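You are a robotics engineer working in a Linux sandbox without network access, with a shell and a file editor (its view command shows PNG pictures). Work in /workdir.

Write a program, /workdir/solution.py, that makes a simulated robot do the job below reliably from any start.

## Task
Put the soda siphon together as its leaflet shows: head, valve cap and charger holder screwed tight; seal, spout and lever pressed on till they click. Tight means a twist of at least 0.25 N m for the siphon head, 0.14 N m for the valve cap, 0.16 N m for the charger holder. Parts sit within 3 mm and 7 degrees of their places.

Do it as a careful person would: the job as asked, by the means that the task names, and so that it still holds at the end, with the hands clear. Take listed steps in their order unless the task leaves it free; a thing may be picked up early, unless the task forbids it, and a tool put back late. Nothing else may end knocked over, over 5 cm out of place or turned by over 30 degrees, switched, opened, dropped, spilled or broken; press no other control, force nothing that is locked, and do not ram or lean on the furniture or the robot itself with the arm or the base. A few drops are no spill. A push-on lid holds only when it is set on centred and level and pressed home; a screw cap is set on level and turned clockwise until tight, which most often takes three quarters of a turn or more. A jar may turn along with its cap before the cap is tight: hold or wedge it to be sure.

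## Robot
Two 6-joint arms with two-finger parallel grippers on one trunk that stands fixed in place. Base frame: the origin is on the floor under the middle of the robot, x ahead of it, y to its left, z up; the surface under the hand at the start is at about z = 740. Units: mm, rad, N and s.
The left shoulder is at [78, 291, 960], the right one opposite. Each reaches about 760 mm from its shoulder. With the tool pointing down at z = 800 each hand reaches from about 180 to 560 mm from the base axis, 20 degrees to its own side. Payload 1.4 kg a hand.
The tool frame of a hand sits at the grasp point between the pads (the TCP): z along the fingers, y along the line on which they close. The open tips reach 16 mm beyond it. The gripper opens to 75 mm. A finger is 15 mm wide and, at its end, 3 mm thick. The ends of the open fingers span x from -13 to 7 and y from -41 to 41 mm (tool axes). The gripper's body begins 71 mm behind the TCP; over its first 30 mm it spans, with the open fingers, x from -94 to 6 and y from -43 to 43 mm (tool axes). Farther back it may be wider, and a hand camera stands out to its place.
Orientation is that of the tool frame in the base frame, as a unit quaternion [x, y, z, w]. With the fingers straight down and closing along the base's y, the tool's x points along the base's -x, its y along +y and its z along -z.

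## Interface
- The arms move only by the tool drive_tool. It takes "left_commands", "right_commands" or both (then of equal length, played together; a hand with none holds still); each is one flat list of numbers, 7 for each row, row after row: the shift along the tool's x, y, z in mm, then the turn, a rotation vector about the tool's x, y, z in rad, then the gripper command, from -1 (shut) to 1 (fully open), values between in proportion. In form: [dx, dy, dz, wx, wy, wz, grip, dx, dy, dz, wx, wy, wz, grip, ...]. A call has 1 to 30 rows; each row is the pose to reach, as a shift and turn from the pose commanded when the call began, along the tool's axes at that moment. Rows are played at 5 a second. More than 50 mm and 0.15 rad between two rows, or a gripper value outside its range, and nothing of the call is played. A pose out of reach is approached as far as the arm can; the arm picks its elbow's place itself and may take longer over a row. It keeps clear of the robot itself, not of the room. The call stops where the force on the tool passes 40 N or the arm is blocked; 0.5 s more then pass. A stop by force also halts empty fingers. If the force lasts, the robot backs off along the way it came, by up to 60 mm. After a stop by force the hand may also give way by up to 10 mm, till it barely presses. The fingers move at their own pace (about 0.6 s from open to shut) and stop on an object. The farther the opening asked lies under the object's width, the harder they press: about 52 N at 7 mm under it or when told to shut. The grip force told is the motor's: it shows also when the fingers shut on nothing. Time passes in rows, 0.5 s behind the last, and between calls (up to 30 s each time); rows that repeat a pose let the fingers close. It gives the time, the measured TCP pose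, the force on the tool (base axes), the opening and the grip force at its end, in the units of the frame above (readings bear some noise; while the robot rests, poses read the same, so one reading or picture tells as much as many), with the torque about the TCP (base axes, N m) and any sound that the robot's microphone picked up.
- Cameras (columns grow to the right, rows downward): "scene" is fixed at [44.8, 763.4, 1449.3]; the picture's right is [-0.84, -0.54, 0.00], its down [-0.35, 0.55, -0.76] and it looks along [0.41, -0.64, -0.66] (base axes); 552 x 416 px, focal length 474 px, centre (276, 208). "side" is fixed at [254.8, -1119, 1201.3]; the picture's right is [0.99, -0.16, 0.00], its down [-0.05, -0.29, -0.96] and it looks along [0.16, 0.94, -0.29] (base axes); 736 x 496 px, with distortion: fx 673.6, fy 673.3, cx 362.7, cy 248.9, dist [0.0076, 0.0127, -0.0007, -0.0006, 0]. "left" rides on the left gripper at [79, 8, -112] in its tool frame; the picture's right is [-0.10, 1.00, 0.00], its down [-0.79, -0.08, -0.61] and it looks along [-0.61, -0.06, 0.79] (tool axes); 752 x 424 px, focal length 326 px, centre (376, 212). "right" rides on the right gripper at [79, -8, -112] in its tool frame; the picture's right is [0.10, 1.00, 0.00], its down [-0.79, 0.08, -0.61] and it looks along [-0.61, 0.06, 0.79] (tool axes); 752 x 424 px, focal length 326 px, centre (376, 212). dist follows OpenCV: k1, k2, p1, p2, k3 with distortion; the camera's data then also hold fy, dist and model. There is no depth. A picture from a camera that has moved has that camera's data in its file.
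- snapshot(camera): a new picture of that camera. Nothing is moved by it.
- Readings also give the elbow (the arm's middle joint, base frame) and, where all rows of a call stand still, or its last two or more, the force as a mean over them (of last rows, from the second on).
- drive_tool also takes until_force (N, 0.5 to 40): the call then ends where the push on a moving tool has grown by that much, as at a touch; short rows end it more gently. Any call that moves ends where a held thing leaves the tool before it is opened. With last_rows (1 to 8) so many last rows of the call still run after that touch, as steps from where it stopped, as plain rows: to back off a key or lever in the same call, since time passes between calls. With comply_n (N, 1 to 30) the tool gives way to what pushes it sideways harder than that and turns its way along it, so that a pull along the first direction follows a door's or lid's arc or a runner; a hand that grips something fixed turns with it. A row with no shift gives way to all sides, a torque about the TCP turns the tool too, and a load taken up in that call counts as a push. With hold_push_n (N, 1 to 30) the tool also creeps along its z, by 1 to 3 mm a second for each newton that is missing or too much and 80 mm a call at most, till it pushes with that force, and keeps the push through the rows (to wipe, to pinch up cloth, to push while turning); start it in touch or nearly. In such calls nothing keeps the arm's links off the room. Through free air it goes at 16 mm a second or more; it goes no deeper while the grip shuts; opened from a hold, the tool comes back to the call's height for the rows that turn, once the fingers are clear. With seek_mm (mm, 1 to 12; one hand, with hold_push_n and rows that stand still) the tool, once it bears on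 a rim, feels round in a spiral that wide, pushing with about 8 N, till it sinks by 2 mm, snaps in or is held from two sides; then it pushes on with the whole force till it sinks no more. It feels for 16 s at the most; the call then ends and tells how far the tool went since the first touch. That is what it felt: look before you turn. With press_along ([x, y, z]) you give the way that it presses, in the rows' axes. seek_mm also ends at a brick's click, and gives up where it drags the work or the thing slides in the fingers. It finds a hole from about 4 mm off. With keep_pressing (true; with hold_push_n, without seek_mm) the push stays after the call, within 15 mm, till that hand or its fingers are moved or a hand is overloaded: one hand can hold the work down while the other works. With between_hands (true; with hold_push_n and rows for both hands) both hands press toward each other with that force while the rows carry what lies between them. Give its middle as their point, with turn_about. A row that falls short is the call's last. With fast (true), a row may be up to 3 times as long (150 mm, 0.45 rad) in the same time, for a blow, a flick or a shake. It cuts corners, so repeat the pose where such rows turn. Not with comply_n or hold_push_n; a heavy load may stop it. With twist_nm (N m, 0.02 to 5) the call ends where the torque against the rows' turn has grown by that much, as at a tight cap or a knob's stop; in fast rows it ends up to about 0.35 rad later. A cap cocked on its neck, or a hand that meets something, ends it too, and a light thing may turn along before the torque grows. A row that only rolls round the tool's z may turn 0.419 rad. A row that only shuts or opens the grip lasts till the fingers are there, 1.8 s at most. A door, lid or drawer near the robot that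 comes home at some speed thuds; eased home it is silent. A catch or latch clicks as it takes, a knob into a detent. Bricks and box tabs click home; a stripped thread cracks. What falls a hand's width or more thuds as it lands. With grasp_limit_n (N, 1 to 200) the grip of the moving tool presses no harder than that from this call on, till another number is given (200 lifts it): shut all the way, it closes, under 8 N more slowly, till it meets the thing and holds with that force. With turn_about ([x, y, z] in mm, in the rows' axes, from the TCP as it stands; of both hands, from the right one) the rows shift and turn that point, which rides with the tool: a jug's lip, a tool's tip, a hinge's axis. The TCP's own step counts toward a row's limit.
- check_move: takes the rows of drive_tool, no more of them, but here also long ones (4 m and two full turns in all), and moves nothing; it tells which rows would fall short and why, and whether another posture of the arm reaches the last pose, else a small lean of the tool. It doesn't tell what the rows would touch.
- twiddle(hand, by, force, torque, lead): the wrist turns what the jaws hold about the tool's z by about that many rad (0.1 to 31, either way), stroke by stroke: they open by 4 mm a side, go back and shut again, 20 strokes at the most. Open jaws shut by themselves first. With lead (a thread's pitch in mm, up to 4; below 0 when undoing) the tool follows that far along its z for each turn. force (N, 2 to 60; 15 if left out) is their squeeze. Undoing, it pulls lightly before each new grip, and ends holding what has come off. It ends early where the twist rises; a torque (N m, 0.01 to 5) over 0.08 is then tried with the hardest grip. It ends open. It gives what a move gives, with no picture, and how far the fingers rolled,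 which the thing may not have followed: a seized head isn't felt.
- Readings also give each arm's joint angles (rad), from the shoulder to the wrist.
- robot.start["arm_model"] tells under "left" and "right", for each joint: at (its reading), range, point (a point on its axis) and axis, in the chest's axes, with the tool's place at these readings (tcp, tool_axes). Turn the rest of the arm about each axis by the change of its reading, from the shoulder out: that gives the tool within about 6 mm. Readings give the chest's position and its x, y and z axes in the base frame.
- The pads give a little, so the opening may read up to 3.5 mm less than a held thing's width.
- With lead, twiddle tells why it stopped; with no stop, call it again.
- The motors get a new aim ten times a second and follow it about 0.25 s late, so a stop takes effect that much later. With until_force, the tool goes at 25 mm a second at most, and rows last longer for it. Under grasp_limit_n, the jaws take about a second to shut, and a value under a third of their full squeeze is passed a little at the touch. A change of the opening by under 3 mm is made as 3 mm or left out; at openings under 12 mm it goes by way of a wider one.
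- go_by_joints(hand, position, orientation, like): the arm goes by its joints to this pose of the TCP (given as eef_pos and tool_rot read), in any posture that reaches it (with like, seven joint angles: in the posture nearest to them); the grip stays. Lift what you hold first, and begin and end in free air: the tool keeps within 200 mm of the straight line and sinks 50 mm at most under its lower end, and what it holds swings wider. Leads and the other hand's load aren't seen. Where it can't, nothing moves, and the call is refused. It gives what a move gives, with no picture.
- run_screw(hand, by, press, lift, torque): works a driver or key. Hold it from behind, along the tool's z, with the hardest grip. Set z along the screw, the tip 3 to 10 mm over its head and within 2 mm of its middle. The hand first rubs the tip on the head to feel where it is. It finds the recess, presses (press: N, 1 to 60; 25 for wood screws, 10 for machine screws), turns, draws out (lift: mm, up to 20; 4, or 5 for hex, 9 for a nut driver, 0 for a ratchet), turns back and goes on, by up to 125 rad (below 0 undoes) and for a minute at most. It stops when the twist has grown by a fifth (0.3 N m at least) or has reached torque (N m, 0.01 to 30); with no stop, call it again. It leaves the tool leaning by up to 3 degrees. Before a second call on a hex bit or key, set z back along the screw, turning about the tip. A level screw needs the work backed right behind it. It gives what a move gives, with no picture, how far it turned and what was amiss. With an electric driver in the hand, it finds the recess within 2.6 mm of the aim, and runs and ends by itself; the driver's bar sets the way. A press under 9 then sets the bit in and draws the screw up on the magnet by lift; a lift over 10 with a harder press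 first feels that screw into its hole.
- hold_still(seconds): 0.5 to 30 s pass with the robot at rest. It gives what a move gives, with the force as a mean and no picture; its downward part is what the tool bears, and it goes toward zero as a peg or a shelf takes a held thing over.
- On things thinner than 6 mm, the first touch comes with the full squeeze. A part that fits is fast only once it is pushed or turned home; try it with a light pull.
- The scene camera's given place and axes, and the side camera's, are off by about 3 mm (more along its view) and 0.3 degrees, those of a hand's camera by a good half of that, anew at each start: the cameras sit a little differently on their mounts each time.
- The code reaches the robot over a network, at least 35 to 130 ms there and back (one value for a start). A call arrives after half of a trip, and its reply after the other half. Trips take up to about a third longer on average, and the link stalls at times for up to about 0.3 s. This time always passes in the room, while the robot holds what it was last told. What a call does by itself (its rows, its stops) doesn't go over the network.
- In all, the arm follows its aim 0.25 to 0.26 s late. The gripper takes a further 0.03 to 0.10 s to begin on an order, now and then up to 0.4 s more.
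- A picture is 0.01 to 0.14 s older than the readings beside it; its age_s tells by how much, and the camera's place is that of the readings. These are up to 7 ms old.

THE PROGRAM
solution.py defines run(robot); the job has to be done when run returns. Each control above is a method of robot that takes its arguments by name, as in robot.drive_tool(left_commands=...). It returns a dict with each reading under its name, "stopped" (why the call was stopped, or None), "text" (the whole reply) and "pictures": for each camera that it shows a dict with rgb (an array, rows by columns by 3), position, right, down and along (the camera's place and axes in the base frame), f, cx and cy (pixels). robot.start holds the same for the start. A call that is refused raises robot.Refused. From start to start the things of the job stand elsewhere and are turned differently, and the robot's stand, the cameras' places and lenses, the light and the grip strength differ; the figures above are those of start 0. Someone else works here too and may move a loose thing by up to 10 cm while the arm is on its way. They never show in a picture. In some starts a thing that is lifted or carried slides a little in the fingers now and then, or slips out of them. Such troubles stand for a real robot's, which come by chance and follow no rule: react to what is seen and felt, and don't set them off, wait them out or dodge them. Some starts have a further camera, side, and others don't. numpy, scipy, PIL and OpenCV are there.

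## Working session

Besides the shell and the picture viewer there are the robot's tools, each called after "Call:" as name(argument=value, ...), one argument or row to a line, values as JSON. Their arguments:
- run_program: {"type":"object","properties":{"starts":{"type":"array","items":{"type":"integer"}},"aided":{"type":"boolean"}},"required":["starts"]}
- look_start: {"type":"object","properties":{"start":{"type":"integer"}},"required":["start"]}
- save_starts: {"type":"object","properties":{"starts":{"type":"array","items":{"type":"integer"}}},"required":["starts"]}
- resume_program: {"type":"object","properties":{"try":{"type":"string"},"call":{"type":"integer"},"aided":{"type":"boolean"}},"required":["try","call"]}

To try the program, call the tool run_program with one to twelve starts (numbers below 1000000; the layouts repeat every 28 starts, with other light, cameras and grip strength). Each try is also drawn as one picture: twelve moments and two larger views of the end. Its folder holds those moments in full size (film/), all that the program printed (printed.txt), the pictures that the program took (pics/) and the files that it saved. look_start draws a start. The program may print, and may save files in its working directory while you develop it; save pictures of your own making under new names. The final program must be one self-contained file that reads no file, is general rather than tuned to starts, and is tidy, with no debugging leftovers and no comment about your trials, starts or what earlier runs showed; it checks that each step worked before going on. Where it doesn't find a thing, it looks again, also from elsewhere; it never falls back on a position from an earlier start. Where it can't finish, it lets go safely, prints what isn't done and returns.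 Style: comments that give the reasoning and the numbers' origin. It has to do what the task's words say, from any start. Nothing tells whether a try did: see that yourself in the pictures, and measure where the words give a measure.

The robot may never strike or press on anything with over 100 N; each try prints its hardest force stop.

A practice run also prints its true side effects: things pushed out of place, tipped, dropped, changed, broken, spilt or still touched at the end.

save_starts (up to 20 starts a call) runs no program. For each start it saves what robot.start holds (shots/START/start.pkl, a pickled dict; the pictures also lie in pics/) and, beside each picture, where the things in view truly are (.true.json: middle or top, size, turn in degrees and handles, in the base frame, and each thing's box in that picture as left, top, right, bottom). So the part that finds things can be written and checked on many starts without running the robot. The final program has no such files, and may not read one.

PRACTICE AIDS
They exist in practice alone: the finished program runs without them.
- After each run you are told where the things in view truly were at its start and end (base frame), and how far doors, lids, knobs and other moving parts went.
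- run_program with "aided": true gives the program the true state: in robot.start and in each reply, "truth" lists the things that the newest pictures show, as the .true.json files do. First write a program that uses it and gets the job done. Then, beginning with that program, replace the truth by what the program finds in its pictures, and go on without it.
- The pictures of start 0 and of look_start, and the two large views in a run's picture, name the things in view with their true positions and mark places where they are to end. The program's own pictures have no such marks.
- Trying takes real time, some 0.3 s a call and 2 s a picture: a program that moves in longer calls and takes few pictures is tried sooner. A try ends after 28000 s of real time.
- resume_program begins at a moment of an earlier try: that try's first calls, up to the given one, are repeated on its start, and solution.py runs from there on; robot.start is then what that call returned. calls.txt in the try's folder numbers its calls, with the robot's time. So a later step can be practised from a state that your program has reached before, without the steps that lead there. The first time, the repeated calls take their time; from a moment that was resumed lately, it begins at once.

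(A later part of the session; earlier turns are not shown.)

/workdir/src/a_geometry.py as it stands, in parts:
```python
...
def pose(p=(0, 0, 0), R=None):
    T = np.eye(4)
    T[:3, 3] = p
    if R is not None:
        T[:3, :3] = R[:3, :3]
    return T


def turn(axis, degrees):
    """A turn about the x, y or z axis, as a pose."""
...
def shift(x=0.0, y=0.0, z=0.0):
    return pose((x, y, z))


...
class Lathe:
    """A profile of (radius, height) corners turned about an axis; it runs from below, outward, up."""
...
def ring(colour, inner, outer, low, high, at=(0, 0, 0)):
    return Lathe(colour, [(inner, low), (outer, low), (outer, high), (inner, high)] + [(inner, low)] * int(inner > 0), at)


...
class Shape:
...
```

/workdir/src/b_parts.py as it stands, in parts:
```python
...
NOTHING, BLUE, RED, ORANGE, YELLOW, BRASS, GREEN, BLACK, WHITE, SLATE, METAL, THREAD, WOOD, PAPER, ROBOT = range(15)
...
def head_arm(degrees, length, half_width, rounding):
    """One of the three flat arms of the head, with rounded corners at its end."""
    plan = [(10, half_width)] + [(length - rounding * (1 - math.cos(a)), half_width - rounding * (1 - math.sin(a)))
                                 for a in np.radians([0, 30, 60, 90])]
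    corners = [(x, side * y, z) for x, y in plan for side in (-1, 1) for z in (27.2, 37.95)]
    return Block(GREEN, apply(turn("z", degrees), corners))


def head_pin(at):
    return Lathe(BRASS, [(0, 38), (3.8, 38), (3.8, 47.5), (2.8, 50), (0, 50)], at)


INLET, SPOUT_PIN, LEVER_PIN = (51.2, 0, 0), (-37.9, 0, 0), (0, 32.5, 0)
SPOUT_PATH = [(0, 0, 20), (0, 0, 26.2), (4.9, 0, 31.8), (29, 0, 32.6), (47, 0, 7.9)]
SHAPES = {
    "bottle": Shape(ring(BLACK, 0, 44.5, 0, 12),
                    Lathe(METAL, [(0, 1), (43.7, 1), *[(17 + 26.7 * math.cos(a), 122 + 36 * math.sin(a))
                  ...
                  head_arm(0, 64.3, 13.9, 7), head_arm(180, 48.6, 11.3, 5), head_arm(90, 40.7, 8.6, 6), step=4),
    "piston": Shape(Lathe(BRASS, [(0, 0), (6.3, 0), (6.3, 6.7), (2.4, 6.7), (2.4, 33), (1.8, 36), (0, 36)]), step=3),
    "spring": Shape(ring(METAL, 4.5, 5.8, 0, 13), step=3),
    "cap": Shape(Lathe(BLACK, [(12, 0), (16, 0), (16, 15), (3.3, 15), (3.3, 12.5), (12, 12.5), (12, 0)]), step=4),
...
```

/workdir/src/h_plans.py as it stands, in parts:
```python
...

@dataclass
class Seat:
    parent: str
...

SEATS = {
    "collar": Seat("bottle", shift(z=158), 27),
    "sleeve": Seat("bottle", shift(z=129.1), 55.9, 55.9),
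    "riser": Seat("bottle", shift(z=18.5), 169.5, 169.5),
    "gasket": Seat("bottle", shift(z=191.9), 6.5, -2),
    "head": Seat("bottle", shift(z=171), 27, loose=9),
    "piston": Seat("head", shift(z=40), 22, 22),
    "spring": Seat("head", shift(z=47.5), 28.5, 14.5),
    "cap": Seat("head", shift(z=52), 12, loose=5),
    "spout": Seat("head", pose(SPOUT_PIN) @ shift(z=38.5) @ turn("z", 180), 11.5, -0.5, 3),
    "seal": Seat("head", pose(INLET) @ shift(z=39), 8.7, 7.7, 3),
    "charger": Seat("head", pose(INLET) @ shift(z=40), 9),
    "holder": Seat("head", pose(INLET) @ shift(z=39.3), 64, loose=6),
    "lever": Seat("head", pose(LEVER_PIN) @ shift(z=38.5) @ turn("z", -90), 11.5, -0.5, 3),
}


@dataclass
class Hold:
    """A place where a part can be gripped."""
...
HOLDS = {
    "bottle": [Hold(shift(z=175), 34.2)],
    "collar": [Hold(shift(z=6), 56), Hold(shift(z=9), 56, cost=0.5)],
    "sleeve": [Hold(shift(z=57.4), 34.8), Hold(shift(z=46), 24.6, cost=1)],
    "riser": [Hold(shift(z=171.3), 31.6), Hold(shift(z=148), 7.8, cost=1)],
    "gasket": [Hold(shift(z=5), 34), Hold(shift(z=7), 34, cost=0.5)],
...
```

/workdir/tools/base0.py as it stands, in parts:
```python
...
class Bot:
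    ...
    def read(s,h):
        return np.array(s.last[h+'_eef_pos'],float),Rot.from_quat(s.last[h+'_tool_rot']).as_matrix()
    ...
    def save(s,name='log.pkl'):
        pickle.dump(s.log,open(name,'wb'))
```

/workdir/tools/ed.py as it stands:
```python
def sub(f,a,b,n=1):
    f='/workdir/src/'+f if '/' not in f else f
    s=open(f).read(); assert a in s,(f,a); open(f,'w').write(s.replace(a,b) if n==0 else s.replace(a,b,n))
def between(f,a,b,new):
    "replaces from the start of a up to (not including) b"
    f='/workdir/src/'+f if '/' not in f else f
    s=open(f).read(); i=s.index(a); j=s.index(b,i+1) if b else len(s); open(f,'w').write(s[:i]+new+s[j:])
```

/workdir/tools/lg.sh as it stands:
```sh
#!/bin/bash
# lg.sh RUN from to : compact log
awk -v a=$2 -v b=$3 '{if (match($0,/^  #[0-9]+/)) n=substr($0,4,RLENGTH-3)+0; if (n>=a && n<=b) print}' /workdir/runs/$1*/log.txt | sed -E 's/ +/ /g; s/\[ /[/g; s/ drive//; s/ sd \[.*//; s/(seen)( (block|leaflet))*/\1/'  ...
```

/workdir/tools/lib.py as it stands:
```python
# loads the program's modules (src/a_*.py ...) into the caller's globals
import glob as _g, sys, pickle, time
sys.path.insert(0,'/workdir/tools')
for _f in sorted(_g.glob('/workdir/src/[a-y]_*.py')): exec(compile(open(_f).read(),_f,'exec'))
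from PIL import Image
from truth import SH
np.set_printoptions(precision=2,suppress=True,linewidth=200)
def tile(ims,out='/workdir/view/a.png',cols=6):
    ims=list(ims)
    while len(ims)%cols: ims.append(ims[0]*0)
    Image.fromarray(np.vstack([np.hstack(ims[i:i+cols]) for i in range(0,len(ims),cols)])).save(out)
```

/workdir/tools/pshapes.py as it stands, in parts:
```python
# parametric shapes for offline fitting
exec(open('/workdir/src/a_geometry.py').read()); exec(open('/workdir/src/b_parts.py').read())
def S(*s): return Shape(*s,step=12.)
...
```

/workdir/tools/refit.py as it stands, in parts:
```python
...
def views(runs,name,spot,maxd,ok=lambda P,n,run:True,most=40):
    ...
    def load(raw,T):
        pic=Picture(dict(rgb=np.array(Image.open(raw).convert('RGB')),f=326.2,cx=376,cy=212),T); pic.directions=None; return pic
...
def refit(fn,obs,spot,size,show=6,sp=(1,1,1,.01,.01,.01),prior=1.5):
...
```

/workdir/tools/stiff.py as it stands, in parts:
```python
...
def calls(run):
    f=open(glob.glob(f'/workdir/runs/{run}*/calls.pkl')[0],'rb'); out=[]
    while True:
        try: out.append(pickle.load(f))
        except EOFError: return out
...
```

```bash
cd /workdir; python -c "
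from PIL import Image; import numpy as np
Image.fromarray(np.vstack([np.array(Image.open(f'view/rf_{m}.png')) for m in ('sleeve','riser','bottle')])).save('view/a.png')"; cat shots/0/pics/*left*.true.json | python -c "
import json,sys
d=json.load(sys.stdin)
for t in (d if isinstance(d,list) else d.get('things',d)): print({k:v for k,v in t.items() if k not in('box',)})" | head -30
```

```text
{'name': 'siphon bottle', 'centre': [414.0, 175.0, 832.0], 'size': [89.0, 89.0, 185.0], 'yaw': -50.0, 'tilt': 0, 'foot_top_z': [740.0, 925.0]}
{'name': 'neck collar', 'centre': [268.0, 306.0, 744.0], 'size': [56.0, 56.0, 9.0], 'yaw': 5.0, 'tilt': 0, 'foot_top_z': [740.0, 749.0]}
{'name': 'level sleeve', 'centre': [406.0, 418.0, 754.0], 'size': [35.0, 35.0, 59.0], 'yaw': 26.0, 'tilt': 85, 'foot_top_z': [729.0, 779.0]}
{'name': 'riser tube', 'centre': [625.0, 243.0, 750.0], 'size': [32.0, 32.0, 180.0], 'yaw': 33.0, 'tilt': 86, 'foot_top_z': [724.0, 775.0]}
{'name': 'neck gasket', 'centre': [377.0, 481.0, 743.0], 'size': [34.0, 34.0, 6.0], 'yaw': -98.0, 'tilt': 0, 'foot_top_z': [740.0, 746.0]}
{'name': 'valve piston', 'centre': [412.0, -286.0, 758.0], 'size': [13.0, 13.0, 36.0], 'yaw': -124.0, 'tilt': 0, 'foot_top_z': [740.0, 776.0]}
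{'name': 'valve spring', 'centre': [593.0, 129.0, 746.0], 'size': [12.0, 12.0, 13.0], 'yaw': 56.0, 'tilt': 0, 'foot_top_z': [740.0, 753.0]}
{'name': 'gas charger', 'centre': [307.0, 192.0, 772.0], 'size': [18.0, 18.0, 64.0], 'yaw': -24.0, 'tilt': 0, 'foot_top_z': [740.0, 804.0]}
{'name': 'siphon head', 'centre': [495.0, -74.0, 771.0], 'size': [117.0, 68.0, 62.0], 'yaw': 64.0, 'tilt': 0, 'foot_top_z': [740.0, 802.0]}
{'name': 'valve cap', 'centre': [370.0, -206.0, 747.0], 'size': [32.0, 32.0, 15.0], 'yaw': -4.0, 'tilt': 0, 'foot_top_z': [740.0, 755.0]}
{'name': 'inlet seal', 'centre': [483.0, -239.0, 745.0], 'size': [19.0, 19.0, 10.0], 'yaw': -167.0, 'tilt': 0, 'foot_top_z': [740.0, 750.0]}
{'name': 'charger holder', 'centre': [367.0, 54.0, 756.0], 'size': [35.0, 33.0, 73.0], 'yaw': 75.0, 'tilt': 92, 'foot_top_z': [738.0, 774.0]}
{'name': 'siphon spout', 'centre': [320.0, -51.0, 747.0], 'size': [59.0, 16.0, 37.0], 'yaw': -79.0, 'tilt': 92, 'foot_top_z': [736.0, 757.0]}
{'name': 'siphon lever', 'centre': [299.0, -182.0, 749.0], 'size': [21.0, 86.0, 44.0], 'yaw': 74.0, 'tilt': 90, 'foot_top_z': [737.0, 762.0]}
{'name': 'draining block', 'centre': [526.0, 340.0, 759.0], 'size': [180.0, 56.0, 38.0], 'yaw': -90.0, 'tilt': 0, 'foot_top_z': [740.0, 778.0]}
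```

View /workdir/view/a.png

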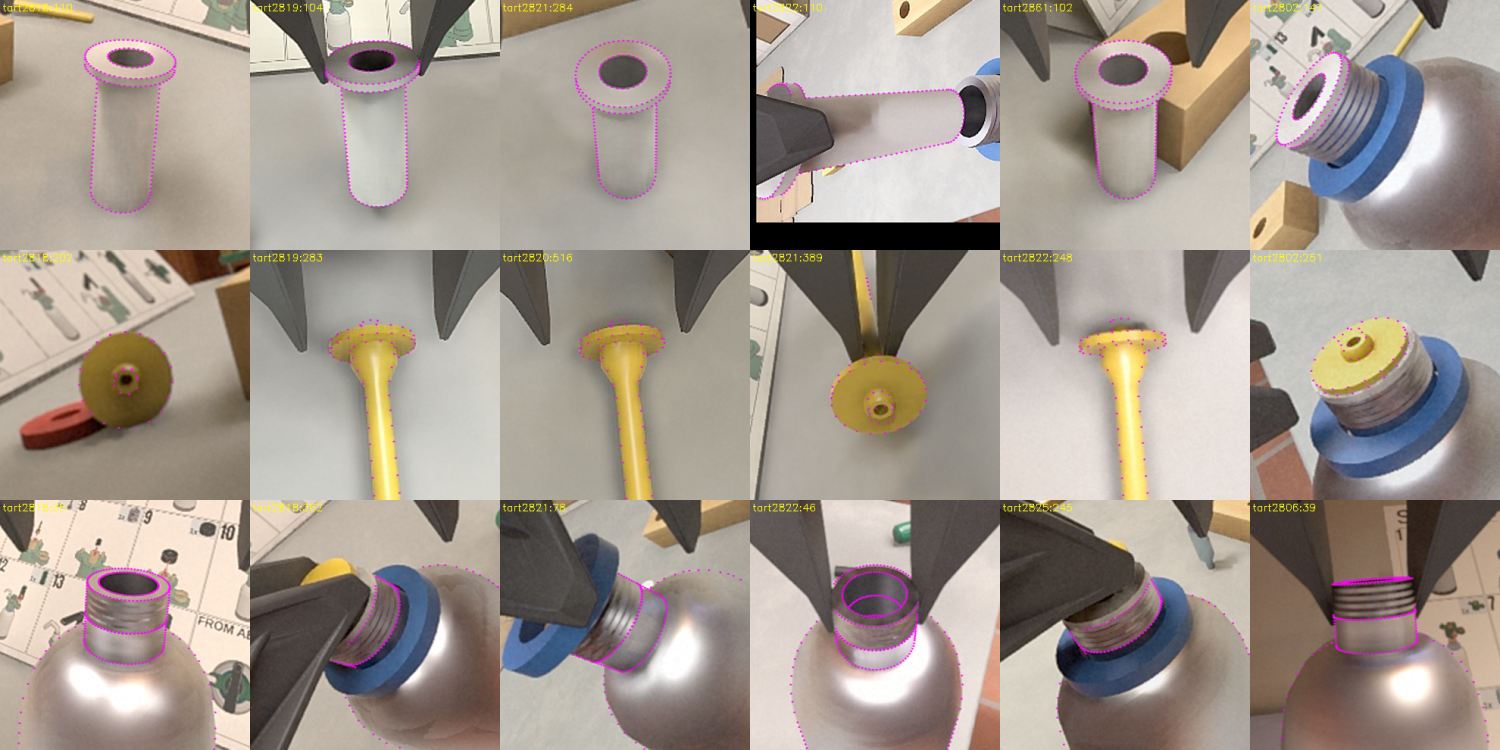

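```bash
cd /workdir; cat > /tmp/tm.py <<'E'
import pickle,glob,sys,os,re,collections
import numpy as np
for d in sorted(glob.glob('runs/042*')):
    f=open(d+'/calls.pkl','rb'); C=[]
    while True:
        try: C.append(pickle.load(f))
        except Exception: break
    rows=sum(len(kw.get('left_commands',kw.get('right_commands',[])))//7 for n,k,kw,r in C)
    N=C[-1][0]; T=C[-1][3]['time_s']
    ts=sorted(os.path.getmtime(x) for x in glob.glob(d+'/*'))
    print(d[-4:],'calls',N,'moves',len(C),'pics',N-len(C),'rows',rows,'time',T,'move time',rows*.2+len(C)*.65,'rest',round(T-rows*.2-len(C)*.65),'mtime span',round(ts[-1]-ts[0]))
E
python /tmp/tm.py; ls runs/042_start2818 | grep -v '^[or][0-9]' | head -60; tail -3 runs/042_start2818/calls.txt; ls runs/042_start2818/pics | wc -l
```

```text
2818 calls 1755 moves 1420 pics 335 rows 8499 time 3298.7 move time 2622.8 rest 676 mtime span 1798542768
2819 calls 1528 moves 1364 pics 164 rows 5253 time 2089.4 move time 1937.2000000000003 rest 152 mtime span 1798541255
2820 calls 2029 moves 1762 pics 267 rows 8457 time 3094.8 move time 2836.7 rest 258 mtime span 1798541547
2821 calls 817 moves 710 pics 107 rows 3362 time 1187.4 move time 1133.9 rest 54 mtime span 1798538900
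2822 calls 1065 moves 931 pics 134 rows 3992 time 1575.5 move time 1403.5500000000002 rest 172 mtime span 1798539987
2824 calls 164 moves 128 pics 36 rows 1551 time 446.0 move time 393.40000000000003 rest 53 mtime span 1798537780
2825 calls 423 moves 325 pics 98 rows 2395 time 826.4 move time 690.25 rest 136 mtime span 1798538409
2861 calls 971 moves 802 pics 169 rows 4245 time 1584.6 move time 1370.3000000000002 rest 214 mtime span 1798539779
calls.pkl
calls.txt
cp_1003_mount_spout.pkl
cp_1046_insert_spout.pkl
cp_105_mount_sleeve.pkl
cp_1089_press_spout.pkl
cp_1099_mount_spout.pkl
cp_1099_press_spout.pkl
cp_1134_mount_spout.pkl
cp_1134_press_spout.pkl
cp_1166_mount_seal.pkl
cp_1186_insert_seal.pkl
cp_119_insert_sleeve.pkl
cp_1208_press_seal.pkl
cp_1237_mount_seal.pkl
cp_1237_press_seal.pkl
cp_1266_mount_charger.pkl
cp_1286_insert_charger.pkl
cp_1448_mount_holder.pkl
cp_1468_insert_holder.pkl
cp_1499_screw_holder.pkl
cp_1665_mount_lever.pkl
cp_1686_insert_lever.pkl
cp_1708_press_lever.pkl
cp_197_mount_riser.pkl
cp_220_mount_riser.pkl
cp_226_mount_riser.pkl
cp_237_mount_riser.pkl
cp_289_insert_riser.pkl
cp_32_move_bottle_.pkl
cp_366_mount_gasket.pkl
cp_385_insert_gasket.pkl
cp_410_mount_head.pkl
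cp_426_mount_head.pkl
cp_436_mount_head.pkl
cp_450_mount_head.pkl
cp_461_mount_head.pkl
cp_476_insert_head.pkl
cp_57_mount_collar.pkl
cp_588_screw_head.pkl
cp_728_mount_piston.pkl
cp_743_insert_piston.pkl
cp_75_insert_collar.pkl
cp_765_mount_spring.pkl
cp_780_mount_spring.pkl
cp_798_insert_spring.pkl
cp_831_mount_cap.pkl
cp_853_insert_cap.pkl
cp_874_screw_cap.pkl
film
film.png
log.txt
pics
printed.txt
solution.py
1753 3260.7 s snapshot
1754 3294.7 s drive_tool
1755 3298.7 s drive_tool
678
```

```bash
cd /workdir; grep -h -E '^<< (release|screw|press)' runs/042*/log.txt | sed -E 's/ +/ /g' | cut -c1-220 | sort -k3,3 -s | head -70
```

```text
<< release cap [-0.2 0. 2.7 0.6 0. ] yaw 110.8 {'cap': ([387.0, -66.0, 975.0], [968.0, 983.0], 0, -142.0), 'head': ([398.0, -59.0, 942.0], [911.0, 973.0], 0, -6.0)}
<< screw cap [-0.3 -0.2 -1.3 0.5 -0.1] yaw 129.0 {'cap': ([388.0, -67.0, 971.0], [963.0, 978.0], 0, -160.0), 'head': ([398.0, -60.0, 942.0], [911.0, 973.0], 0, -9.0)}
<< release cap [ 0.1 -0.2 2.7 0.1 0.3] yaw -77.8 {'cap': ([351.0, 294.0, 975.0], [967.0, 982.0], 0, -159.0), 'head': ([339.0, 299.0, 942.0], [911.0, 973.0], 0, 115.0)}
<< screw cap [ 0.1 -0.1 -1.4 0.3 0.2] yaw -86.2 {'cap': ([351.0, 294.0, 970.0], [963.0, 978.0], 0, -166.0), 'head': ([340.0, 300.0, 942.0], [911.0, 973.0], 0, 109.0)}
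<< release cap [ 0.3 -0.1 2.8 0.5 0.3] yaw -118.5 {'cap': ([372.0, 82.0, 975.0], [968.0, 983.0], 0, 32.0), 'head': ([360.0, 77.0, 942.0], [911.0, 973.0], 0, 157.0)}
<< screw cap [ 0.2 -0. -1.3 0.5 -0.3] yaw -151.2 {'cap': ([372.0, 82.0, 971.0], [963.0, 978.0], 0, 15.0), 'head': ([360.0, 78.0, 942.0], [911.0, 973.0], 0, 154.0)}
<< release charger [ 0.1 -0.1 -1.9 -0.2 -0.5] yaw -3.8 {'charger': ([441.0, -75.0, 983.0], [951.0, 1015.0], 0, -51.0), 'head': ([400.0, -63.0, 942.0], [911.0, 973.0], 0, -4.0)}
<< release collar [ 0.3 -0.4 -0.4 0.3 -0.2] yaw 19.3 {'collar': ([387.0, -67.0, 902.0], [898.0, 907.0], 0, 125.0), 'head': ([721.0, -359.0, 771.0], [740.0, 802.0], 0, -3.0)}
<< release collar [-1. -0.3 0.1 0.1 -0.4] yaw -149.8 {'collar': ([330.0, 69.0, 902.0], [898.0, 907.0], 0, 1.0), 'head': ([555.0, -209.0, 771.0], [740.0, 802.0], 0, -15.0)}
<< release collar [-0.1 -0.6 -0.1 0.3 0.2] yaw 36.7 {'collar': ([343.0, 287.0, 902.0], [898.0, 907.0], 0, -176.0), 'head': ([460.0, -233.0, 771.0], [740.0, 802.0], 0, 140.0)}
<< release collar [ 0.6 -0.5 0.1 0.4 0.2] yaw 31.1 {'collar': ([341.0, 61.0, 902.0], [898.0, 907.0], 0, 146.0), 'head': ([728.0, -178.0, 771.0], [740.0, 802.0], 0, -174.0)}
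<< release collar [-0.3 0.5 0.1 0.4 -0.2] yaw -119.4 {'collar': ([341.0, 151.0, 902.0], [898.0, 907.0], 0, -57.0), 'head': ([633.0, 105.0, 771.0], [740.0, 802.0], 0, -99.0)}
<< release collar [ 0. -0.2 -0.1 0.4 -0.3] yaw 7.1 {'collar': ([295.0, 87.0, 902.0], [898.0, 907.0], 0, 24.0), 'head': ([708.0, -266.0, 771.0], [740.0, 802.0], 0, -132.0)}
<< release collar [-0.1 -0.2 -0.1 0.6 -0.1] yaw 63.2 {'collar': ([371.0, 82.0, 902.0], [898.0, 907.0], 0, 22.0), 'head': ([621.0, -276.0, 771.0], [740.0, 802.0], 0, 83.0)}
<< release gasket [-0.1 0.9 1.9 -0.2 -0.5] yaw -101.8 {'gasket': ([387.0, -65.0, 937.0], [933.0, 940.0], 1, -130.0), 'head': ([721.0, -359.0, 771.0], [740.0, 802.0], 0, -3.0)}
<< release gasket [0.4 0. 2.6 3.2 2.8] yaw -46.7 {'gasket': ([331.0, 69.0, 937.0], [932.0, 941.0], 4, 149.0), 'head': ([555.0, -209.0, 771.0], [740.0, 802.0], 0, -15.0)}
<< release gasket [ 0.4 0.1 0.6 -2.3 -3.2] yaw 129.9 {'gasket': ([344.0, 287.0, 935.0], [931.0, 940.0], 4, 77.0), 'head': ([460.0, -233.0, 771.0], [740.0, 802.0], 0, 140.0)}
<< release gasket [-0.1 -0.5 2. -0.7 -0.1] yaw -93.0 {'gasket': ([340.0, 150.0, 937.0], [933.0, 940.0], 1, 132.0), 'head': ([633.0, 105.0, 771.0], [740.0, 802.0], 0, -99.0)}
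<< release gasket [ 0.9 -0.6 1.7 0.2 -1. ] yaw 162.1 {'gasket': ([294.0, 86.0, 936.0], [933.0, 940.0], 1, 154.0), 'head': ([708.0, -266.0, 771.0], [740.0, 802.0], 0, -132.0)}
<< release gasket [ 1.2 -0.6 0.5 -0.2 -0.3] yaw 34.7 {'gasket': ([372.0, 81.0, 935.0], [932.0, 938.0], 1, 71.0), 'head': ([621.0, -276.0, 771.0], [740.0, 802.0], 0, 83.0)}
<< release head [ 1.5 -2.5 11.1 0.2 1.6] yaw -2.3 {'head': ([398.0, -58.0, 951.0], [920.0, 982.0], 0, -5.0)}
<< screw head [ 1.5 -2.6 2.9 0.1 0.8] yaw -10.3 {'head': ([398.0, -59.0, 942.0], [911.0, 973.0], 0, -6.0)}
<< release head [-0.8 -0. 11.1 -0.2 -0.5] yaw 150.6 {'head': ([339.0, 288.0, 951.0], [920.0, 982.0], 0, 158.0)}
<< screw head [-1.1 0.2 2.8 -0. -0.3] yaw 101.4 {'head': ([339.0, 299.0, 942.0], [911.0, 973.0], 0, 115.0)}
<< release head [-0.6 1.1 11. 0.6 -0. ] yaw 158.6 {'head': ([358.0, 76.0, 951.0], [920.0, 982.0], 0, 156.0)}
<< screw head [-0.6 1. 2.9 0.3 0.1] yaw 151.5 {'head': ([359.0, 77.0, 942.0], [911.0, 973.0], 0, 157.0)}
<< release holder [-0.2 -0.4 5.4 0.3 0.1] yaw 148.7 {'holder': ([442.0, -74.0, 994.0], [957.0, 1030.0], 0, 166.0), 'head': ([400.0, -63.0, 942.0], [911.0, 973.0], 0, -4.0)}
<< screw holder [-0. -0.7 -0.5 -0.1 -0.3] yaw 131.1 {'holder': ([441.0, -78.0, 988.0], [951.0, 1024.0], 0, 138.0), 'head': ([403.0, -57.0, 942.0], [911.0, 973.0], 0, -17.0)}
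<< release lever [ 0.3 0.9 -0.8 -0.9 -1.9] yaw -20.3 {'lever': ([378.0, -58.0, 973.0], [949.0, 997.0], 3, -41.0), 'head': ([403.0, -57.0, 942.0], [911.0, 973.0], 0, -17.0)}
<< release piston [-0.3 0.1 -2.6 0.6 0.1] yaw 70.6 {'piston': ([388.0, -66.0, 969.0], [951.0, 987.0], 0, 141.0), 'head': ([398.0, -59.0, 942.0], [911.0, 973.0], 0, -6.0)}
<< release piston [ 0.4 -0.4 -2.5 -0.8 0.1] yaw -25.5 {'piston': ([351.0, 294.0, 969.0], [951.0, 987.0], 0, 104.0), 'head': ([339.0, 299.0, 942.0], [911.0, 973.0], 0, 115.0)}
<< release piston [ 0.9 -1.2 -2.2 -1.1 1. ] yaw -135.5 {'piston': ([372.0, 81.0, 969.0], [951.0, 987.0], 0, 21.0), 'head': ([359.0, 77.0, 942.0], [911.0, 973.0], 0, 157.0)}
<< release riser [-0.3 -0.1 1.1 -0.2 -0.3] yaw 50.6 {'riser': ([388.0, -66.0, 846.0], [756.0, 935.0], 0, 13.0), 'head': ([721.0, -359.0, 771.0], [740.0, 802.0], 0, -3.0)}
<< release riser [-0.5 0.1 0.2 -0.1 -0. ] yaw 0.8 {'riser': ([330.0, 68.0, 846.0], [756.0, 936.0], 0, 25.0), 'head': ([555.0, -209.0, 771.0], [740.0, 802.0], 0, -15.0)}
<< release riser [-0.2 0.2 0.9 -0.2 -0.3] yaw 39.0 {'riser': ([344.0, 288.0, 846.0], [756.0, 935.0], 0, 33.0), 'head': ([460.0, -233.0, 771.0], [740.0, 802.0], 0, 140.0)}
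<< release riser [ 0.2 0.1 1.4 0.3 -0.4] yaw 76.6 {'riser': ([345.0, 61.0, 846.0], [756.0, 936.0], 0, 158.0), 'head': ([728.0, -178.0, 771.0], [740.0, 802.0], 0, -174.0)}
<< release riser [-0.1 -0.4 0.8 -0.1 -0.5] yaw 10.1 {'riser': ([340.0, 149.0, 846.0], [756.0, 936.0], 0, 34.0), 'head': ([633.0, 105.0, 771.0], [740.0, 802.0], 0, -99.0)}
<< release riser [ 0.1 -0.1 0.5 0.2 -0.2] yaw 78.9 {'riser': ([294.0, 87.0, 846.0], [756.0, 935.0], 0, 100.0), 'head': ([708.0, -266.0, 771.0], [740.0, 802.0], 0, -132.0)}
<< release riser [-0. -0.1 0.1 0.2 -0.4] yaw 40.0 {'riser': ([372.0, 81.0, 846.0], [756.0, 936.0], 0, 15.0), 'head': ([621.0, -276.0, 771.0], [740.0, 802.0], 0, 83.0)}
<< release seal [-0.4 0.6 4.6 -2.4 0.7] yaw 111.0 {'seal': ([439.0, -77.0, 961.0], [951.0, 971.0], 24, 24.0), 'head': ([399.0, -60.0, 942.0], [911.0, 973.0], 0, -11.0)}
<< press seal [ 0.2 -0. -0.4 -0.8 -0.5] yaw 111.1 {'seal': ([439.0, -77.0, 956.0], [951.0, 961.0], 0, 5.0), 'head': ([399.0, -60.0, 942.0], [911.0, 973.0], 0, -11.0)}
<< release sleeve [ 0.3 0.1 -0.1 -0.1 -0. ] yaw 7.0 {'sleeve': ([387.0, -66.0, 898.0], [869.0, 928.0], 0, 59.0), 'head': ([721.0, -359.0, 771.0], [740.0, 802.0], 0, -3.0)}
<< release sleeve [-0.5 1.3 0. -0.3 -0.3] yaw 12.0 {'sleeve': ([330.0, 69.0, 898.0], [869.0, 928.0], 0, 52.0), 'head': ([555.0, -209.0, 771.0], [740.0, 802.0], 0, -15.0)}
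<< release sleeve [-0.4 -0.4 -0. 0.1 -0.4] yaw 17.1 {'sleeve': ([343.0, 287.0, 898.0], [869.0, 928.0], 0, -175.0), 'head': ([460.0, -233.0, 771.0], [740.0, 802.0], 0, 140.0)}
<< release sleeve [ 0.3 -0.7 0.3 0.3 0.3] yaw -9.6 {'sleeve': ([341.0, 62.0, 898.0], [869.0, 928.0], 0, -85.0), 'head': ([728.0, -178.0, 771.0], [740.0, 802.0], 0, -174.0)}
<< release sleeve [ 0. -0.7 0.2 -0.3 -0.2] yaw 7.9 {'sleeve': ([340.0, 149.0, 898.0], [869.0, 928.0], 0, -152.0), 'head': ([633.0, 105.0, 771.0], [740.0, 802.0], 0, -99.0)}
<< release sleeve [0.3 0.1 0.2 0.2 0.1] yaw -113.0 {'sleeve': ([294.0, 87.0, 898.0], [869.0, 928.0], 0, -170.0), 'head': ([708.0, -266.0, 771.0], [740.0, 802.0], 0, -132.0)}
<< release sleeve [-0.3 -1. 0.4 -0. 0.2] yaw 43.4 {'sleeve': ([371.0, 81.0, 898.0], [869.0, 928.0], 0, -171.0), 'head': ([621.0, -276.0, 771.0], [740.0, 802.0], 0, 83.0)}
<< release spout [ 0.8 0. 5.1 -2.6 -8.9] yaw 65.8 {'spout': ([337.0, -80.0, 969.0], [947.0, 991.0], 6, 56.0), 'head': ([398.0, -60.0, 942.0], [911.0, 973.0], 0, -9.0)}
<< press spout [ 0.1 0.8 -0.1 -1.5 -0.8] yaw -1.5 {'spout': ([330.0, -55.0, 970.0], [951.0, 988.0], 0, -14.0), 'head': ([399.0, -60.0, 942.0], [911.0, 973.0], 0, -11.0)}
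<< release spring [-0. 0. -0. -0. 0.6] yaw 61.1 {'spring': ([388.0, -66.0, 965.0], [959.0, 972.0], 0, 59.0), 'head': ([398.0, -59.0, 942.0], [911.0, 973.0], 0, -6.0)}
<< release spring [-0. 0. -0. -0. -0.2] yaw -109.2 {'spring': ([352.0, 293.0, 965.0], [959.0, 972.0], 0, 32.0), 'head': ([339.0, 299.0, 942.0], [911.0, 973.0], 0, 115.0)}
<< release spring [ 0. 0. -0. 0.4 0.1] yaw -40.8 {'spring': ([123.0, 162.0, 52.0], [44.0, 60.0], 90, -148.0), 'head': ([360.0, 77.0, 942.0], [911.0, 973.0], 0, 157.0)}
```

```bash
cd /workdir; export OPENBLAS_NUM_THREADS=1; cat > /tmp/rf3.py <<'E'
exec(open('/workdir/tools/refit.py').read())
def bottle(rf=44.5,hf=14,rb=44,zs=119.5,hs=38.2,rn=17.7):
    return Shape(ring(BLACK,0,rf,0,hf),Lathe(METAL,[(0,1),(rb,1),*[(17+(rb-17)*math.cos(a),zs+hs*math.sin(a)) for a in np.radians(range(0,91,15))],(0,zs+hs)],creases=False),ring(METAL,12.9,rn,zs+hs,171),ring(THREAD,12.9,rn,171,185),step=50)
obs=views(['042','03'],'bottle',(0,0,10),330,lambda P,n,run:P['bottle'][2,3]<742)
ims=refit(bottle,obs,(0,0,20),150,show=4,sp=(1.5,1.5,.5,.005,.005,.02))
def riser(r=4.0,zc=155,rc=8.4,zf=169.9,rf=15.75,rs=3.85,top=178): return Shape(Lathe(YELLOW,[(0,0),(r,0),(r,zc),(rc,zf),(rf,zf),(rf,173),(rs,173),(rs,top),(0,top)]),step=30)
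del obs
obs=views(['042','03'],'riser',(0,0,175),190,lambda P,n,run:P['riser'][2,2]>.99 and P['gasket'][2,3]<800)
ims+=refit(riser,obs,(0,0,172),50,show=4,sp=(1.5,1.5,1.5,.02,.02,.02))
Image.fromarray(np.vstack([np.hstack(ims[i:i+4]) for i in(0,4)])).save('/workdir/view/a.png')
E
rm -f view/a.png; python /tmp/rf3.py
```

```text
40 views rf=44.98 hf=17.11 rb=44.28 zs=117.74 hs=39.91 rn=18.05 rms 0.21
15 views r=4.20 zc=155.30? rc=9.61 zf=170.18 rf=15.80 rs=3.80 top=177.33 rms 0.21
```

View /workdir/view/a.png

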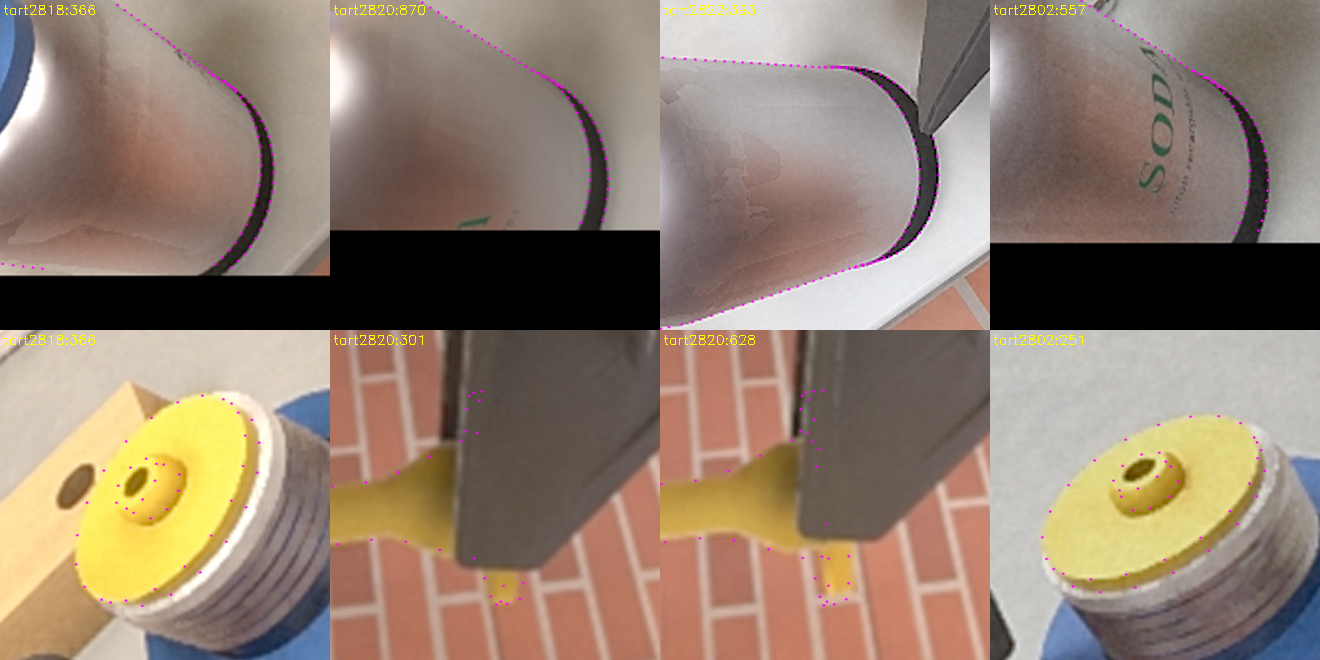

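```bash
cd /workdir; python - <<'E'
exec(open('/workdir/tools/ed.py').read())
f='b_parts.py'
sub(f,"for z in (27.2, 37.95)]","for z in (29.2, 39.95)]")
sub(f,"[(0, 38), (3.8, 38), (3.8, 47.5), (2.8, 50), (0, 50)]","[(0, 40), (3.8, 40), (3.8, 49.6), (2.9, 51.4), (0, 51.4)]")
sub(f,"(51.2, 0, 0), (-37.9, 0, 0), (0, 32.5, 0)","(51.4, 0, 0), (-37.7, 0, 0), (0, 32.6, 0)")
between(f,'    "bottle": Shape(','    "piston"','''    "bottle": Shape(ring(BLACK, 0, 44.6, 0, 17),
                    Lathe(METAL, [(0, 1), (44, 1), *[(17 + 27 * math.cos(a), 119.5 + 38.3 * math.sin(a))
                                                     for a in np.radians(range(0, 91, 15))], (0, 157.8)], creases=False),
                    ring(METAL, 12.9, 17.6, 157.8, 171), ring(THREAD, 12.9, 17.7, 171, 185), step=7),
    "collar": Shape(ring(BLUE, 18.5, 28, 0, 9)),
    "sleeve": Shape(Lathe(WHITE, [(8.7, 0), (12.3, 0), (12.3, 56), (17.4, 56), (17.4, 59.1), (8.7, 59.1), (8.7, 0)])),
    "riser": Shape(Lathe(YELLOW, [(0, 0), (4, 0), (4, 157.5), (8.4, 172.3), (15.8, 172.3), (15.8, 175.4), (4.9, 175.4),
                                  (4.7, 178.3), (3.3, 180), (0, 180)])),
    "gasket": Shape(ring(RED, 5.7, 17, 0, 5.9)),
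    "head": Shape(Lathe(GREEN, [(0, 26), (18.5, 26), (18.5, 0), (23.2, 0), (23.2, 40), (0, 40)]),
                  ring(BRASS, 6.7, 11.2, 40, 62), ring(BRASS, 9.9, 13.3, 40, 49.2, INLET),
                  head_pin(SPOUT_PIN), head_pin(LEVER_PIN),
                  head_arm(0, 64.1, 14.1, 7), head_arm(180, 48.3, 11.3, 5), head_arm(90, 42.1, 8.5, 6), step=4),
''')
sub(f,"(2.4, 33), (1.8, 36), (0, 36)","(2.4, 33), (1.8, 35.6), (0, 35.6)")
sub(f,"ring(METAL, 4.5, 5.8, 0, 13)","ring(METAL, 4.4, 5.8, 0, 12.8)")
between('h_plans.py','SEATS = {','@dataclass\nclass Hold','''SEATS = {
    "collar": Seat("bottle", shift(z=157.8), 27.2),
    "sleeve": Seat("bottle", shift(z=129), 56, 56),
    "riser": Seat("bottle", shift(z=15.8), 172.3, 172.3),
    "gasket": Seat("bottle", shift(z=191.2), 5, -2),
    "head": Seat("bottle", shift(z=171), 28, loose=9),
    "piston": Seat("head", shift(z=40), 22, 22),
    "spring": Seat("head", shift(z=47.5), 28, 14.5),
    "cap": Seat("head", shift(z=52), 12, loose=4.5),
    "spout": Seat("head", pose(SPOUT_PIN) @ shift(z=40) @ turn("z", 180), 11.5, 0, 3),
    "seal": Seat("head", pose(INLET) @ shift(z=40), 9.5, 8.7, 3),
    "charger": Seat("head", pose(INLET) @ shift(z=40), 9.7),
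    "holder": Seat("head", pose(INLET) @ shift(z=40), 64, loose=6),
    "lever": Seat("head", pose(LEVER_PIN) @ shift(z=40) @ turn("z", -90), 11.5, 0, 3),
}


''')
sub('h_plans.py','Hold(shift(z=171.3), 31.6), Hold(shift(z=148), 7.8, cost=1)','Hold(shift(z=173.8), 31.6), Hold(shift(z=148), 8, cost=1)')
sub('h_plans.py','Hold(shift(z=175), 34.2)','Hold(shift(z=175), 35.2)')
E
grep -E '^(>>|<<|!!|PECK)' runs/042_start2821/log.txt | sed -E 's/ +/ /g' | awk '/insert riser/{p=1} p' | head -40 | cut -c1-150
```

```text
>> insert riser
PECK riser False aim [0. 0.] from [ 1.36 -1.22 172.05 0.24 -0.17] to [ 3.85 -2.75 169.5 -0.67 0.77]
PECK riser False aim [-0.18 0.17] from [ -0.13 -0.25 170.96 0.71 -0.67] to [ 1.23 -0.49 169.61 0.23 -0.48]
PECK riser False aim [ 0.03 -0.35] from [ 0.38 0.13 172.2 0.48 -0.27] to [ 3.56 -0.89 169.24 -0.28 0.07]
PECK riser False aim [0.26 0.34] from [ 0.32 -0.04 171.51 0.63 -0.2 ] to [ 2.15 0.26 168.81 0.33 -0.35]
PECK riser False aim [-0.49 -0.09] from [ -0.35 -0.25 170.88 0.63 -0.51] to [ 2.37 -1.19 168.88 0.11 -0.19]
PECK riser False aim [ 0.47 -0.3 ] from [ 0.53 -1.42 171.72 0.81 0.03] to [ 3.91 -1.28 169.23 0.04 0.53]
PECK riser False aim [-0.16 0.59] from [ -0.01 0.21 171.96 0.02 -0.13] to [ 2.53 0.31 169.06 -0.5 -0.05]
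PECK riser False aim [-0.31 -0.59] from [ -0.07 -1.17 171.72 0.96 -0.2 ] to [ 4.88 -1.29 146.85 0.26 -0.46]
PECK riser False aim [0.66 0.24] from [ -0.33 0.57 147.44 1.12 -0.25] to [ 5.66 -0.58 146.35 -0.11 0.2 ]
PECK riser False aim [-0.69 0.29] from [ -0.18 -0.32 150.35 0.73 -0.2 ] to [-0.33 -0.92 33.32 0.84 -0.78]
PECK riser False aim [ 0.33 -0.72] from [ 0.48 -1.14 36.13 0.16 0.17] to [ 1.92 -2.32 29.66 -0.46 0.69]
PECK riser False aim [0.25 0.79] from [ 0.94 1.06 32.79 0.4 -0.69] to [ 1.94 -1.31 13.77 -0.36 0.16]
PECK riser False aim [-0.75 -0.43] from [-0.65 -1.21 16.43 0.63 -0.95] to [ 4.01 -6.15 14.03 -0.28 0.39]
PECK riser False aim [ 0.88 -0.2 ] from [ 1.48 -0.19 16.34 1.2 -1.2 ] to [ 5.69 -6.63 14.82 0.14 0.08]
PECK riser False aim [-0.54 0.77] from [-0.36 0.89 17.63 1.12 -1.42] to [ 3.29 -5.2 14.7 0.36 -0.56]
PECK riser False aim [-0.13 -0.96] from [-0.36 -0.78 17.77 -0.25 0.38] to [ 3.93 -5.46 14.39 -1.07 1.56]
PECK riser False aim [0.77 0.64] from [ 0.75 -0.41 17.38 1.01 -1.62] to [ 6.29 -7.38 15.31 -0.12 -0.03]
PECK riser False aim [-1.03 0.04] from [-0.95 -0.65 17.43 1.08 -1.5 ] to [ 1.08 -4.12 14.75 0.55 -0.81]
PECK riser False aim [ 0.75 -0.75] from [ 0.79 -0.32 17.47 0.78 -0.53] to [ 5.98 -6.91 15.13 -0.12 0.74]
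PECK riser False aim [-0.05 1.09] from [-0.64 1.2 17.39 0.97 -1.78] to [ 2.21 -1.91 14.15 0.3 -0.87]
!! insert the riser doesn't go in
!! mount the riser doesn't go in
>> back_off
>> recover
>> mount riser
>> carry riser
>> insert riser
!! insert the riser has turned in the fingers
!! mount the riser has turned in the fingers
>> back_off
>> recover
>> mount riser
>> set_down riser
>> orient riser
>> pick riser
>> carry riser
>> insert riser
PECK riser True aim [0. 0.] from [ 0.26 -0.87 171.61 0.03 0.06] to [ 0.57 -0.52 6.18 0.05 0.14]
>> release riser
```

```bash
cd /workdir; n=$(ls runs/042_start2821 | grep insert_riser | head -1 | sed -E 's/cp_([0-9]+).*/\1/'); ls runs/042_start2821 | grep cp_; n=$(ls runs/042_start2821 | grep insert_riser | sed -E 's/cp_([0-9]+).*/\1/' | sort -n | head -1); tools/lg.sh 042_start2821 $n $((n+26)) 200; echo ...;  tools/lg.sh 042_start2821 $((n+120)) $((n+138)) 200
```

```text
cp_279_mount_sleeve.pkl
cp_295_insert_sleeve.pkl
cp_33_move_bottle_.pkl
cp_372_mount_riser.pkl
cp_425_insert_riser.pkl
cp_57_mount_collar.pkl
cp_643_mount_riser.pkl
cp_649_insert_riser.pkl
cp_655_mount_riser.pkl
cp_682_insert_riser.pkl
cp_72_insert_collar.pkl
cp_732_mount_gasket.pkl
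cp_746_mount_gasket.pkl
cp_758_mount_gasket.pkl
cp_772_mount_gasket.pkl
cp_783_mount_gasket.pkl
cp_795_mount_gasket.pkl
cp_810_mount_gasket.pkl
 #425 601.9 r n13 [166.46 51.04 81.85 -0.13 0.67 0.27 1. ] -> [359.2, -8.0, 961.1] F [0.5, -1.6, 2.3] M [-0.06, 0.02, -0.04] w 75.0 0.0 
CHECKPOINT 425_insert_riser 425
>> insert riser
 #427 look l seen RISER | riser rel [8.68 1.07 180.04 -2.81 0.06]
 #427 look r seen col blo BOTTLE cap | riser rel [8.66 0.81 180.04 -2.81 0.06]
 #428 604.8 l n6 [0.12 -0.39 -0.46 -0. 0.05 -0. -1. ] -> [354.5, 69.6, 1098.0] F [-1.5, 2.0, -1.8] M [0.03, -0.05, 0.04] w 29.3 29.6 
 #429 606.4 l n5 [9.03 1.6 0.99 -0. 0.01 0. -1. ] -> [353.5, 72.3, 1090.0] F [0.2, -0.4, 0.2] M [0.06, -0.07, 0.02] w 29.3 29.0 
 #431 look l seen RISER | riser rel [0.09 0.75 174.3 0.18 -0.06]
 #431 look r seen col blo BOTTLE cap | riser rel [0.04 0.7 174.3 0.18 -0.06]
 #432 608.4 l n2 [1.7 -0.97 0.55 0. -0. 0. -1. ] -> [352.7, 71.3, 1087.9] F [-0.3, -0.5, 1.6] M [0.06, -0.02, 0.02] w 29.3 29.2 
 #433 609.3 l n2 [0.11 -0.1 1. 0. 0. 0. -1. ] -> [353.7, 71.7, 1087.4] F [-1.3, 0.3, 1.1] M [0.06, 0.01, 0.05] w 29.3 29.2 
 #434 610.3 l n2 [0. -0.4 0.25 0. 0. 0. -1. ] -> [354.1, 71.0, 1086.6] F [-2.2, 1.7, -0.9] M [0.09, 0.04, 0.03] w 29.3 29.8 
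 #435 611.2 l n2 [-0.42 -0.14 0.15 0. 0. 0. -1. ] -> [354.1, 71.0, 1086.6] F [-1.1, 1.2, 1.1] M [0.04, 0.01, 0.0] w 29.3 29.7 
 #436 612.2 l n2 [-0.42 -0.14 0.15 0. 0. 0. -1. ] -> [354.4, 70.7, 1085.8] F [-2.3, 2.0, -2.1] M [0.05, 0.01, 0.04] w 29.3 29.8 
 #437 613.1 l n2 [-0.86 -0.14 -0.33 0. 0. 0. -1. ] -> [354.5, 69.4, 1088.0] F [-0.7, 1.8, -1.6] M [0.04, 0.01, 0.01] w 29.3 29.6 
 #438 614.1 l n2 [0.65 1.04 -0.31 0. 0. 0. -1. ] -> [355.0, 70.1, 1087.8] F [0.1, -1.0, 0.9] M [0.05, 0.02, -0.02] w 29.3 30.2 
 #439 615.3 l n3 [2.55 0.41 0.22 0. 0. 0. -1. ] -> [353.3, 71.4, 1085.8] F [0.1, -3.1, 2.2] M [0.06, 0.04, -0.03] w 29.3 29.7 
 #440 616.4 l n3 [2.35 0.06 0.88 0. 0. 0. -1. ] -> [354.5, 70.6, 1085.3] F [-0.8, -1.6, 3.6] M [0.13, 0.1, -0.04] w 29.3 29.4 
 #441 617.6 l n3 [2.55 0.44 0.19 0. 0. 0. -1. ] -> [355.0, 71.0, 1085.1] F [-0.1, -1.7, 5.5] M [0.1, 0.11, -0.09] w 29.3 29.1 
PECK riser False aim [0. 0.] from [1.36 -1.22 172.05 0.24 -0.17] to [3.85 -2.75 169.5 -0.67 0.77]
 #442 618.9 l n4 [-2.55 0.39 -2.54 -0. 0.01 0.01 -1. ] -> [353.6, 71.5, 1085.6] F [0.3, 0.4, -1.8] M [-0.02, -0.09, 0.02] w 29.3 29.5 
 #443 619.9 l n2 [-0.91 -0.33 -0.8 0. 0. 0. -1. ] -> [351.8, 71.5, 1085.6] F [-1.5, 3.4, -2.5] M [-0.01, -0.06, 0.03] w 29.3 29.3 
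 #444 621.0 l n3 [-2.37 -1.52 2.22 0. 0. 0. -1. ] -> [354.3, 70.4, 1086.5] F [-2.0, 2.5, -3.8] M [-0.05, -0.05, 0.03] w 29.3 29.4 
 #445 622.0 l n2 [-0.56 -0.19 0.28 0. 0. 0. -1. ] -> [355.2, 70.9, 1086.5] F [-0.9, 1.6, -1.4] M [-0.02, 0.01, 0.05] w 29.3 29.3 
 #446 623.0 l n2 [-0.35 -0.44 -0.37 0. 0. 0. -1. ] -> [354.7, 69.6, 1086.7] F [-1.8, 2.5, -0.5] M [0.03, -0.03, 0.04] w 29.3 29.3 
 #447 623.9 l n2 [-0.33 0.33 0.03 0. 0. 0. -1. ] -> [354.8, 69.7, 1086.8] F [-1.6, 1.1, -1.3] M [-0.07, -0.02, 0.03] w 29.3 29.7 
 #448 625.1 l n3 [2.4 0.11 0.72 0. 0. 0. -1. ] -> [354.6, 71.0, 1085.6] F [1.0, -2.7, 2.6] M [0.06, 0.05, -0.02] w 29.3 29.9 
 #449 626.2 l n3 [2.35 -0.41 0.84 0. 0. 0. -1. ] -> [354.5, 70.0, 1085.3] F [0.4, -1.9, 3.8] M [0.1, 0.09, -0.06] w 29.3 29.3 
 #450 627.4 l n3 [2.39 0.1 0.75 0. 0. 0. -1. ] -> [354.9, 69.9, 1085.4] F [0.0, -1.1, 5.0] M [0.14, 0.14, -0.09] w 29.3 29.5 
PECK riser False aim [-0.18 0.17] from [-0.13 -0.25 170.96 0.71 -0.67] to [1.23 -0.49 169.61 0.23 -0.48]
 #451 628.5 l n3 [-2.24 1.05 -2.24 0. -0. -0.01 -1. ] -> [354.1, 70.4, 1085.5] F [2.1, -0.5, 2.6] M [0.07, -0.02, -0.06] w 29.3 30.0 
...
 #545 733.6 l n3 [2.54 0.02 0.24 0. 0. 0. -1. ] -> [357.2, 69.7, 975.6] F [-1.9, -0.7, 1.6] M [0.03, 0.14, 0.05] w 29.3 29.5 
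 #546 734.7 l n3 [2.51 -0.44 0.31 0. 0. 0. -1. ] -> [356.7, 70.3, 973.3] F [-0.9, 0.2, 2.1] M [0.04, 0.04, 0.01] w 29.3 29.3 
 #547 735.9 l n3 [2.42 -0.56 0.58 0. 0. 0. -1. ] -> [356.8, 68.9, 970.5] F [-0.6, 1.3, 1.5] M [0.04, 0.03, 0.02] w 29.3 28.8 
 #548 737.0 l n3 [2.41 -0.29 0.63 0. 0. 0. -1. ] -> [356.1, 67.5, 967.5] F [-0.7, 1.3, 3.1] M [0.06, 0.03, 0.01] w 29.3 29.3 
 #549 738.6 l n5 [7.63 0.11 2.42 0. 0. 0. -1. ] -> [356.6, 68.9, 960.6] F [-1.6, -0.2, 3.0] M [0.08, 0.12, -0.01] w 29.3 29.0 
 #550 739.7 l n3 [2.45 -0.3 0.5 0. 0. 0. -1. ] -> [356.5, 69.6, 958.3] F [-2.4, 0.1, 2.7] M [0.05, 0.13, 0.0] w 29.3 29.3 
 #551 740.9 l n3 [2.43 -0.58 0.55 0. 0. 0. -1. ] -> [356.0, 69.0, 955.5] F [-1.3, -0.2, 3.5] M [0.05, 0.13, -0.01] w 29.3 29.5 
 #552 742.0 l n3 [2.34 -0.56 0.84 0. 0. 0. -1. ] -> [355.9, 67.5, 953.5] F [-1.9, 1.2, 3.0] M [0.04, 0.13, -0.01] w 29.3 29.7 
 #553 743.2 l n3 [2.41 -0.03 0.68 0. 0. 0. -1. ] -> [356.1, 67.3, 951.5] F [-1.9, 0.2, 3.6] M [0.07, 0.13, 0.0] w 29.3 29.0 
 #554 744.4 l n3 [2.43 0.13 0.6 0. 0. 0. -1. ] -> [355.8, 66.9, 949.4] F [-1.0, 1.4, 4.0] M [0.05, 0.09, 0.0] w 29.3 29.2 
PECK riser False aim [-0.69 0.29] from [-0.18 -0.32 150.35 0.73 -0.2 ] to [-0.33 -0.92 33.32 0.84 -0.78]
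 #555 745.7 l n4 [-3.59 2.64 -3.08 0. -0.01 -0.01 -1. ] -> [353.7, 68.6, 950.6] F [1.0, -0.4, 2.0] M [0.03, 0.04, -0.04] w 29.3 29.1 
 #557 look l seen BOTTLE | riser rel [-2.67 -0.88 34.53 0.56 0.27]
 #557 look r seen col blo BOTTLE cap | riser rel [-2.73 -0.88 34.53 0.56 0.26]
 #558 747.9 l n3 [-2.68 -0.86 1.24 -0. -0.01 0.01 -1. ] -> [354.4, 67.6, 952.4] F [-2.1, 1.6, 1.5] M [0.0, 0.05, -0.05] w 29.3 29.5 
 #559 748.8 l n2 [0.02 0.92 1.38 0. 0. 0. -1. ] -> [356.1, 68.4, 952.1] F [-1.7, 0.0, -0.7] M [-0.05, 0.01, 0.05] w 29.3 29.5 
 #560 749.8 l n2 [0.16 -0.17 -0.15 0. 0. 0. -1. ] -> [356.1, 68.4, 952.1] F [-1.6, 0.6, -0.1] M [-0.01, 0.02, 0.02] w 29.3 29.3 
 #561 750.7 l n2 [0.16 -0.17 -0.15 0. 0. 0. -1. ] -> [356.2, 68.1, 952.4] F [-2.9, 2.8, -0.9] M [-0.01, 0.06, -0.01] w 29.3 29.3 
 #562 751.7 l n2 [0.32 -0.03 -0.17 0. 0. 0. -1. ] -> [356.3, 68.3, 952.3] F [-1.1, -0.4, 1.2] M [0.06, 0.04, 0.04] w 29.3 29.5 
 #563 752.6 l n2 [0.29 -0.13 -0.22 0. 0. 0. -1. ] -> [356.3, 68.3, 952.3] F [-0.7, -1.0, 1.6] M [0.04, 0.1, 0.06] w 29.3 28.8 
```

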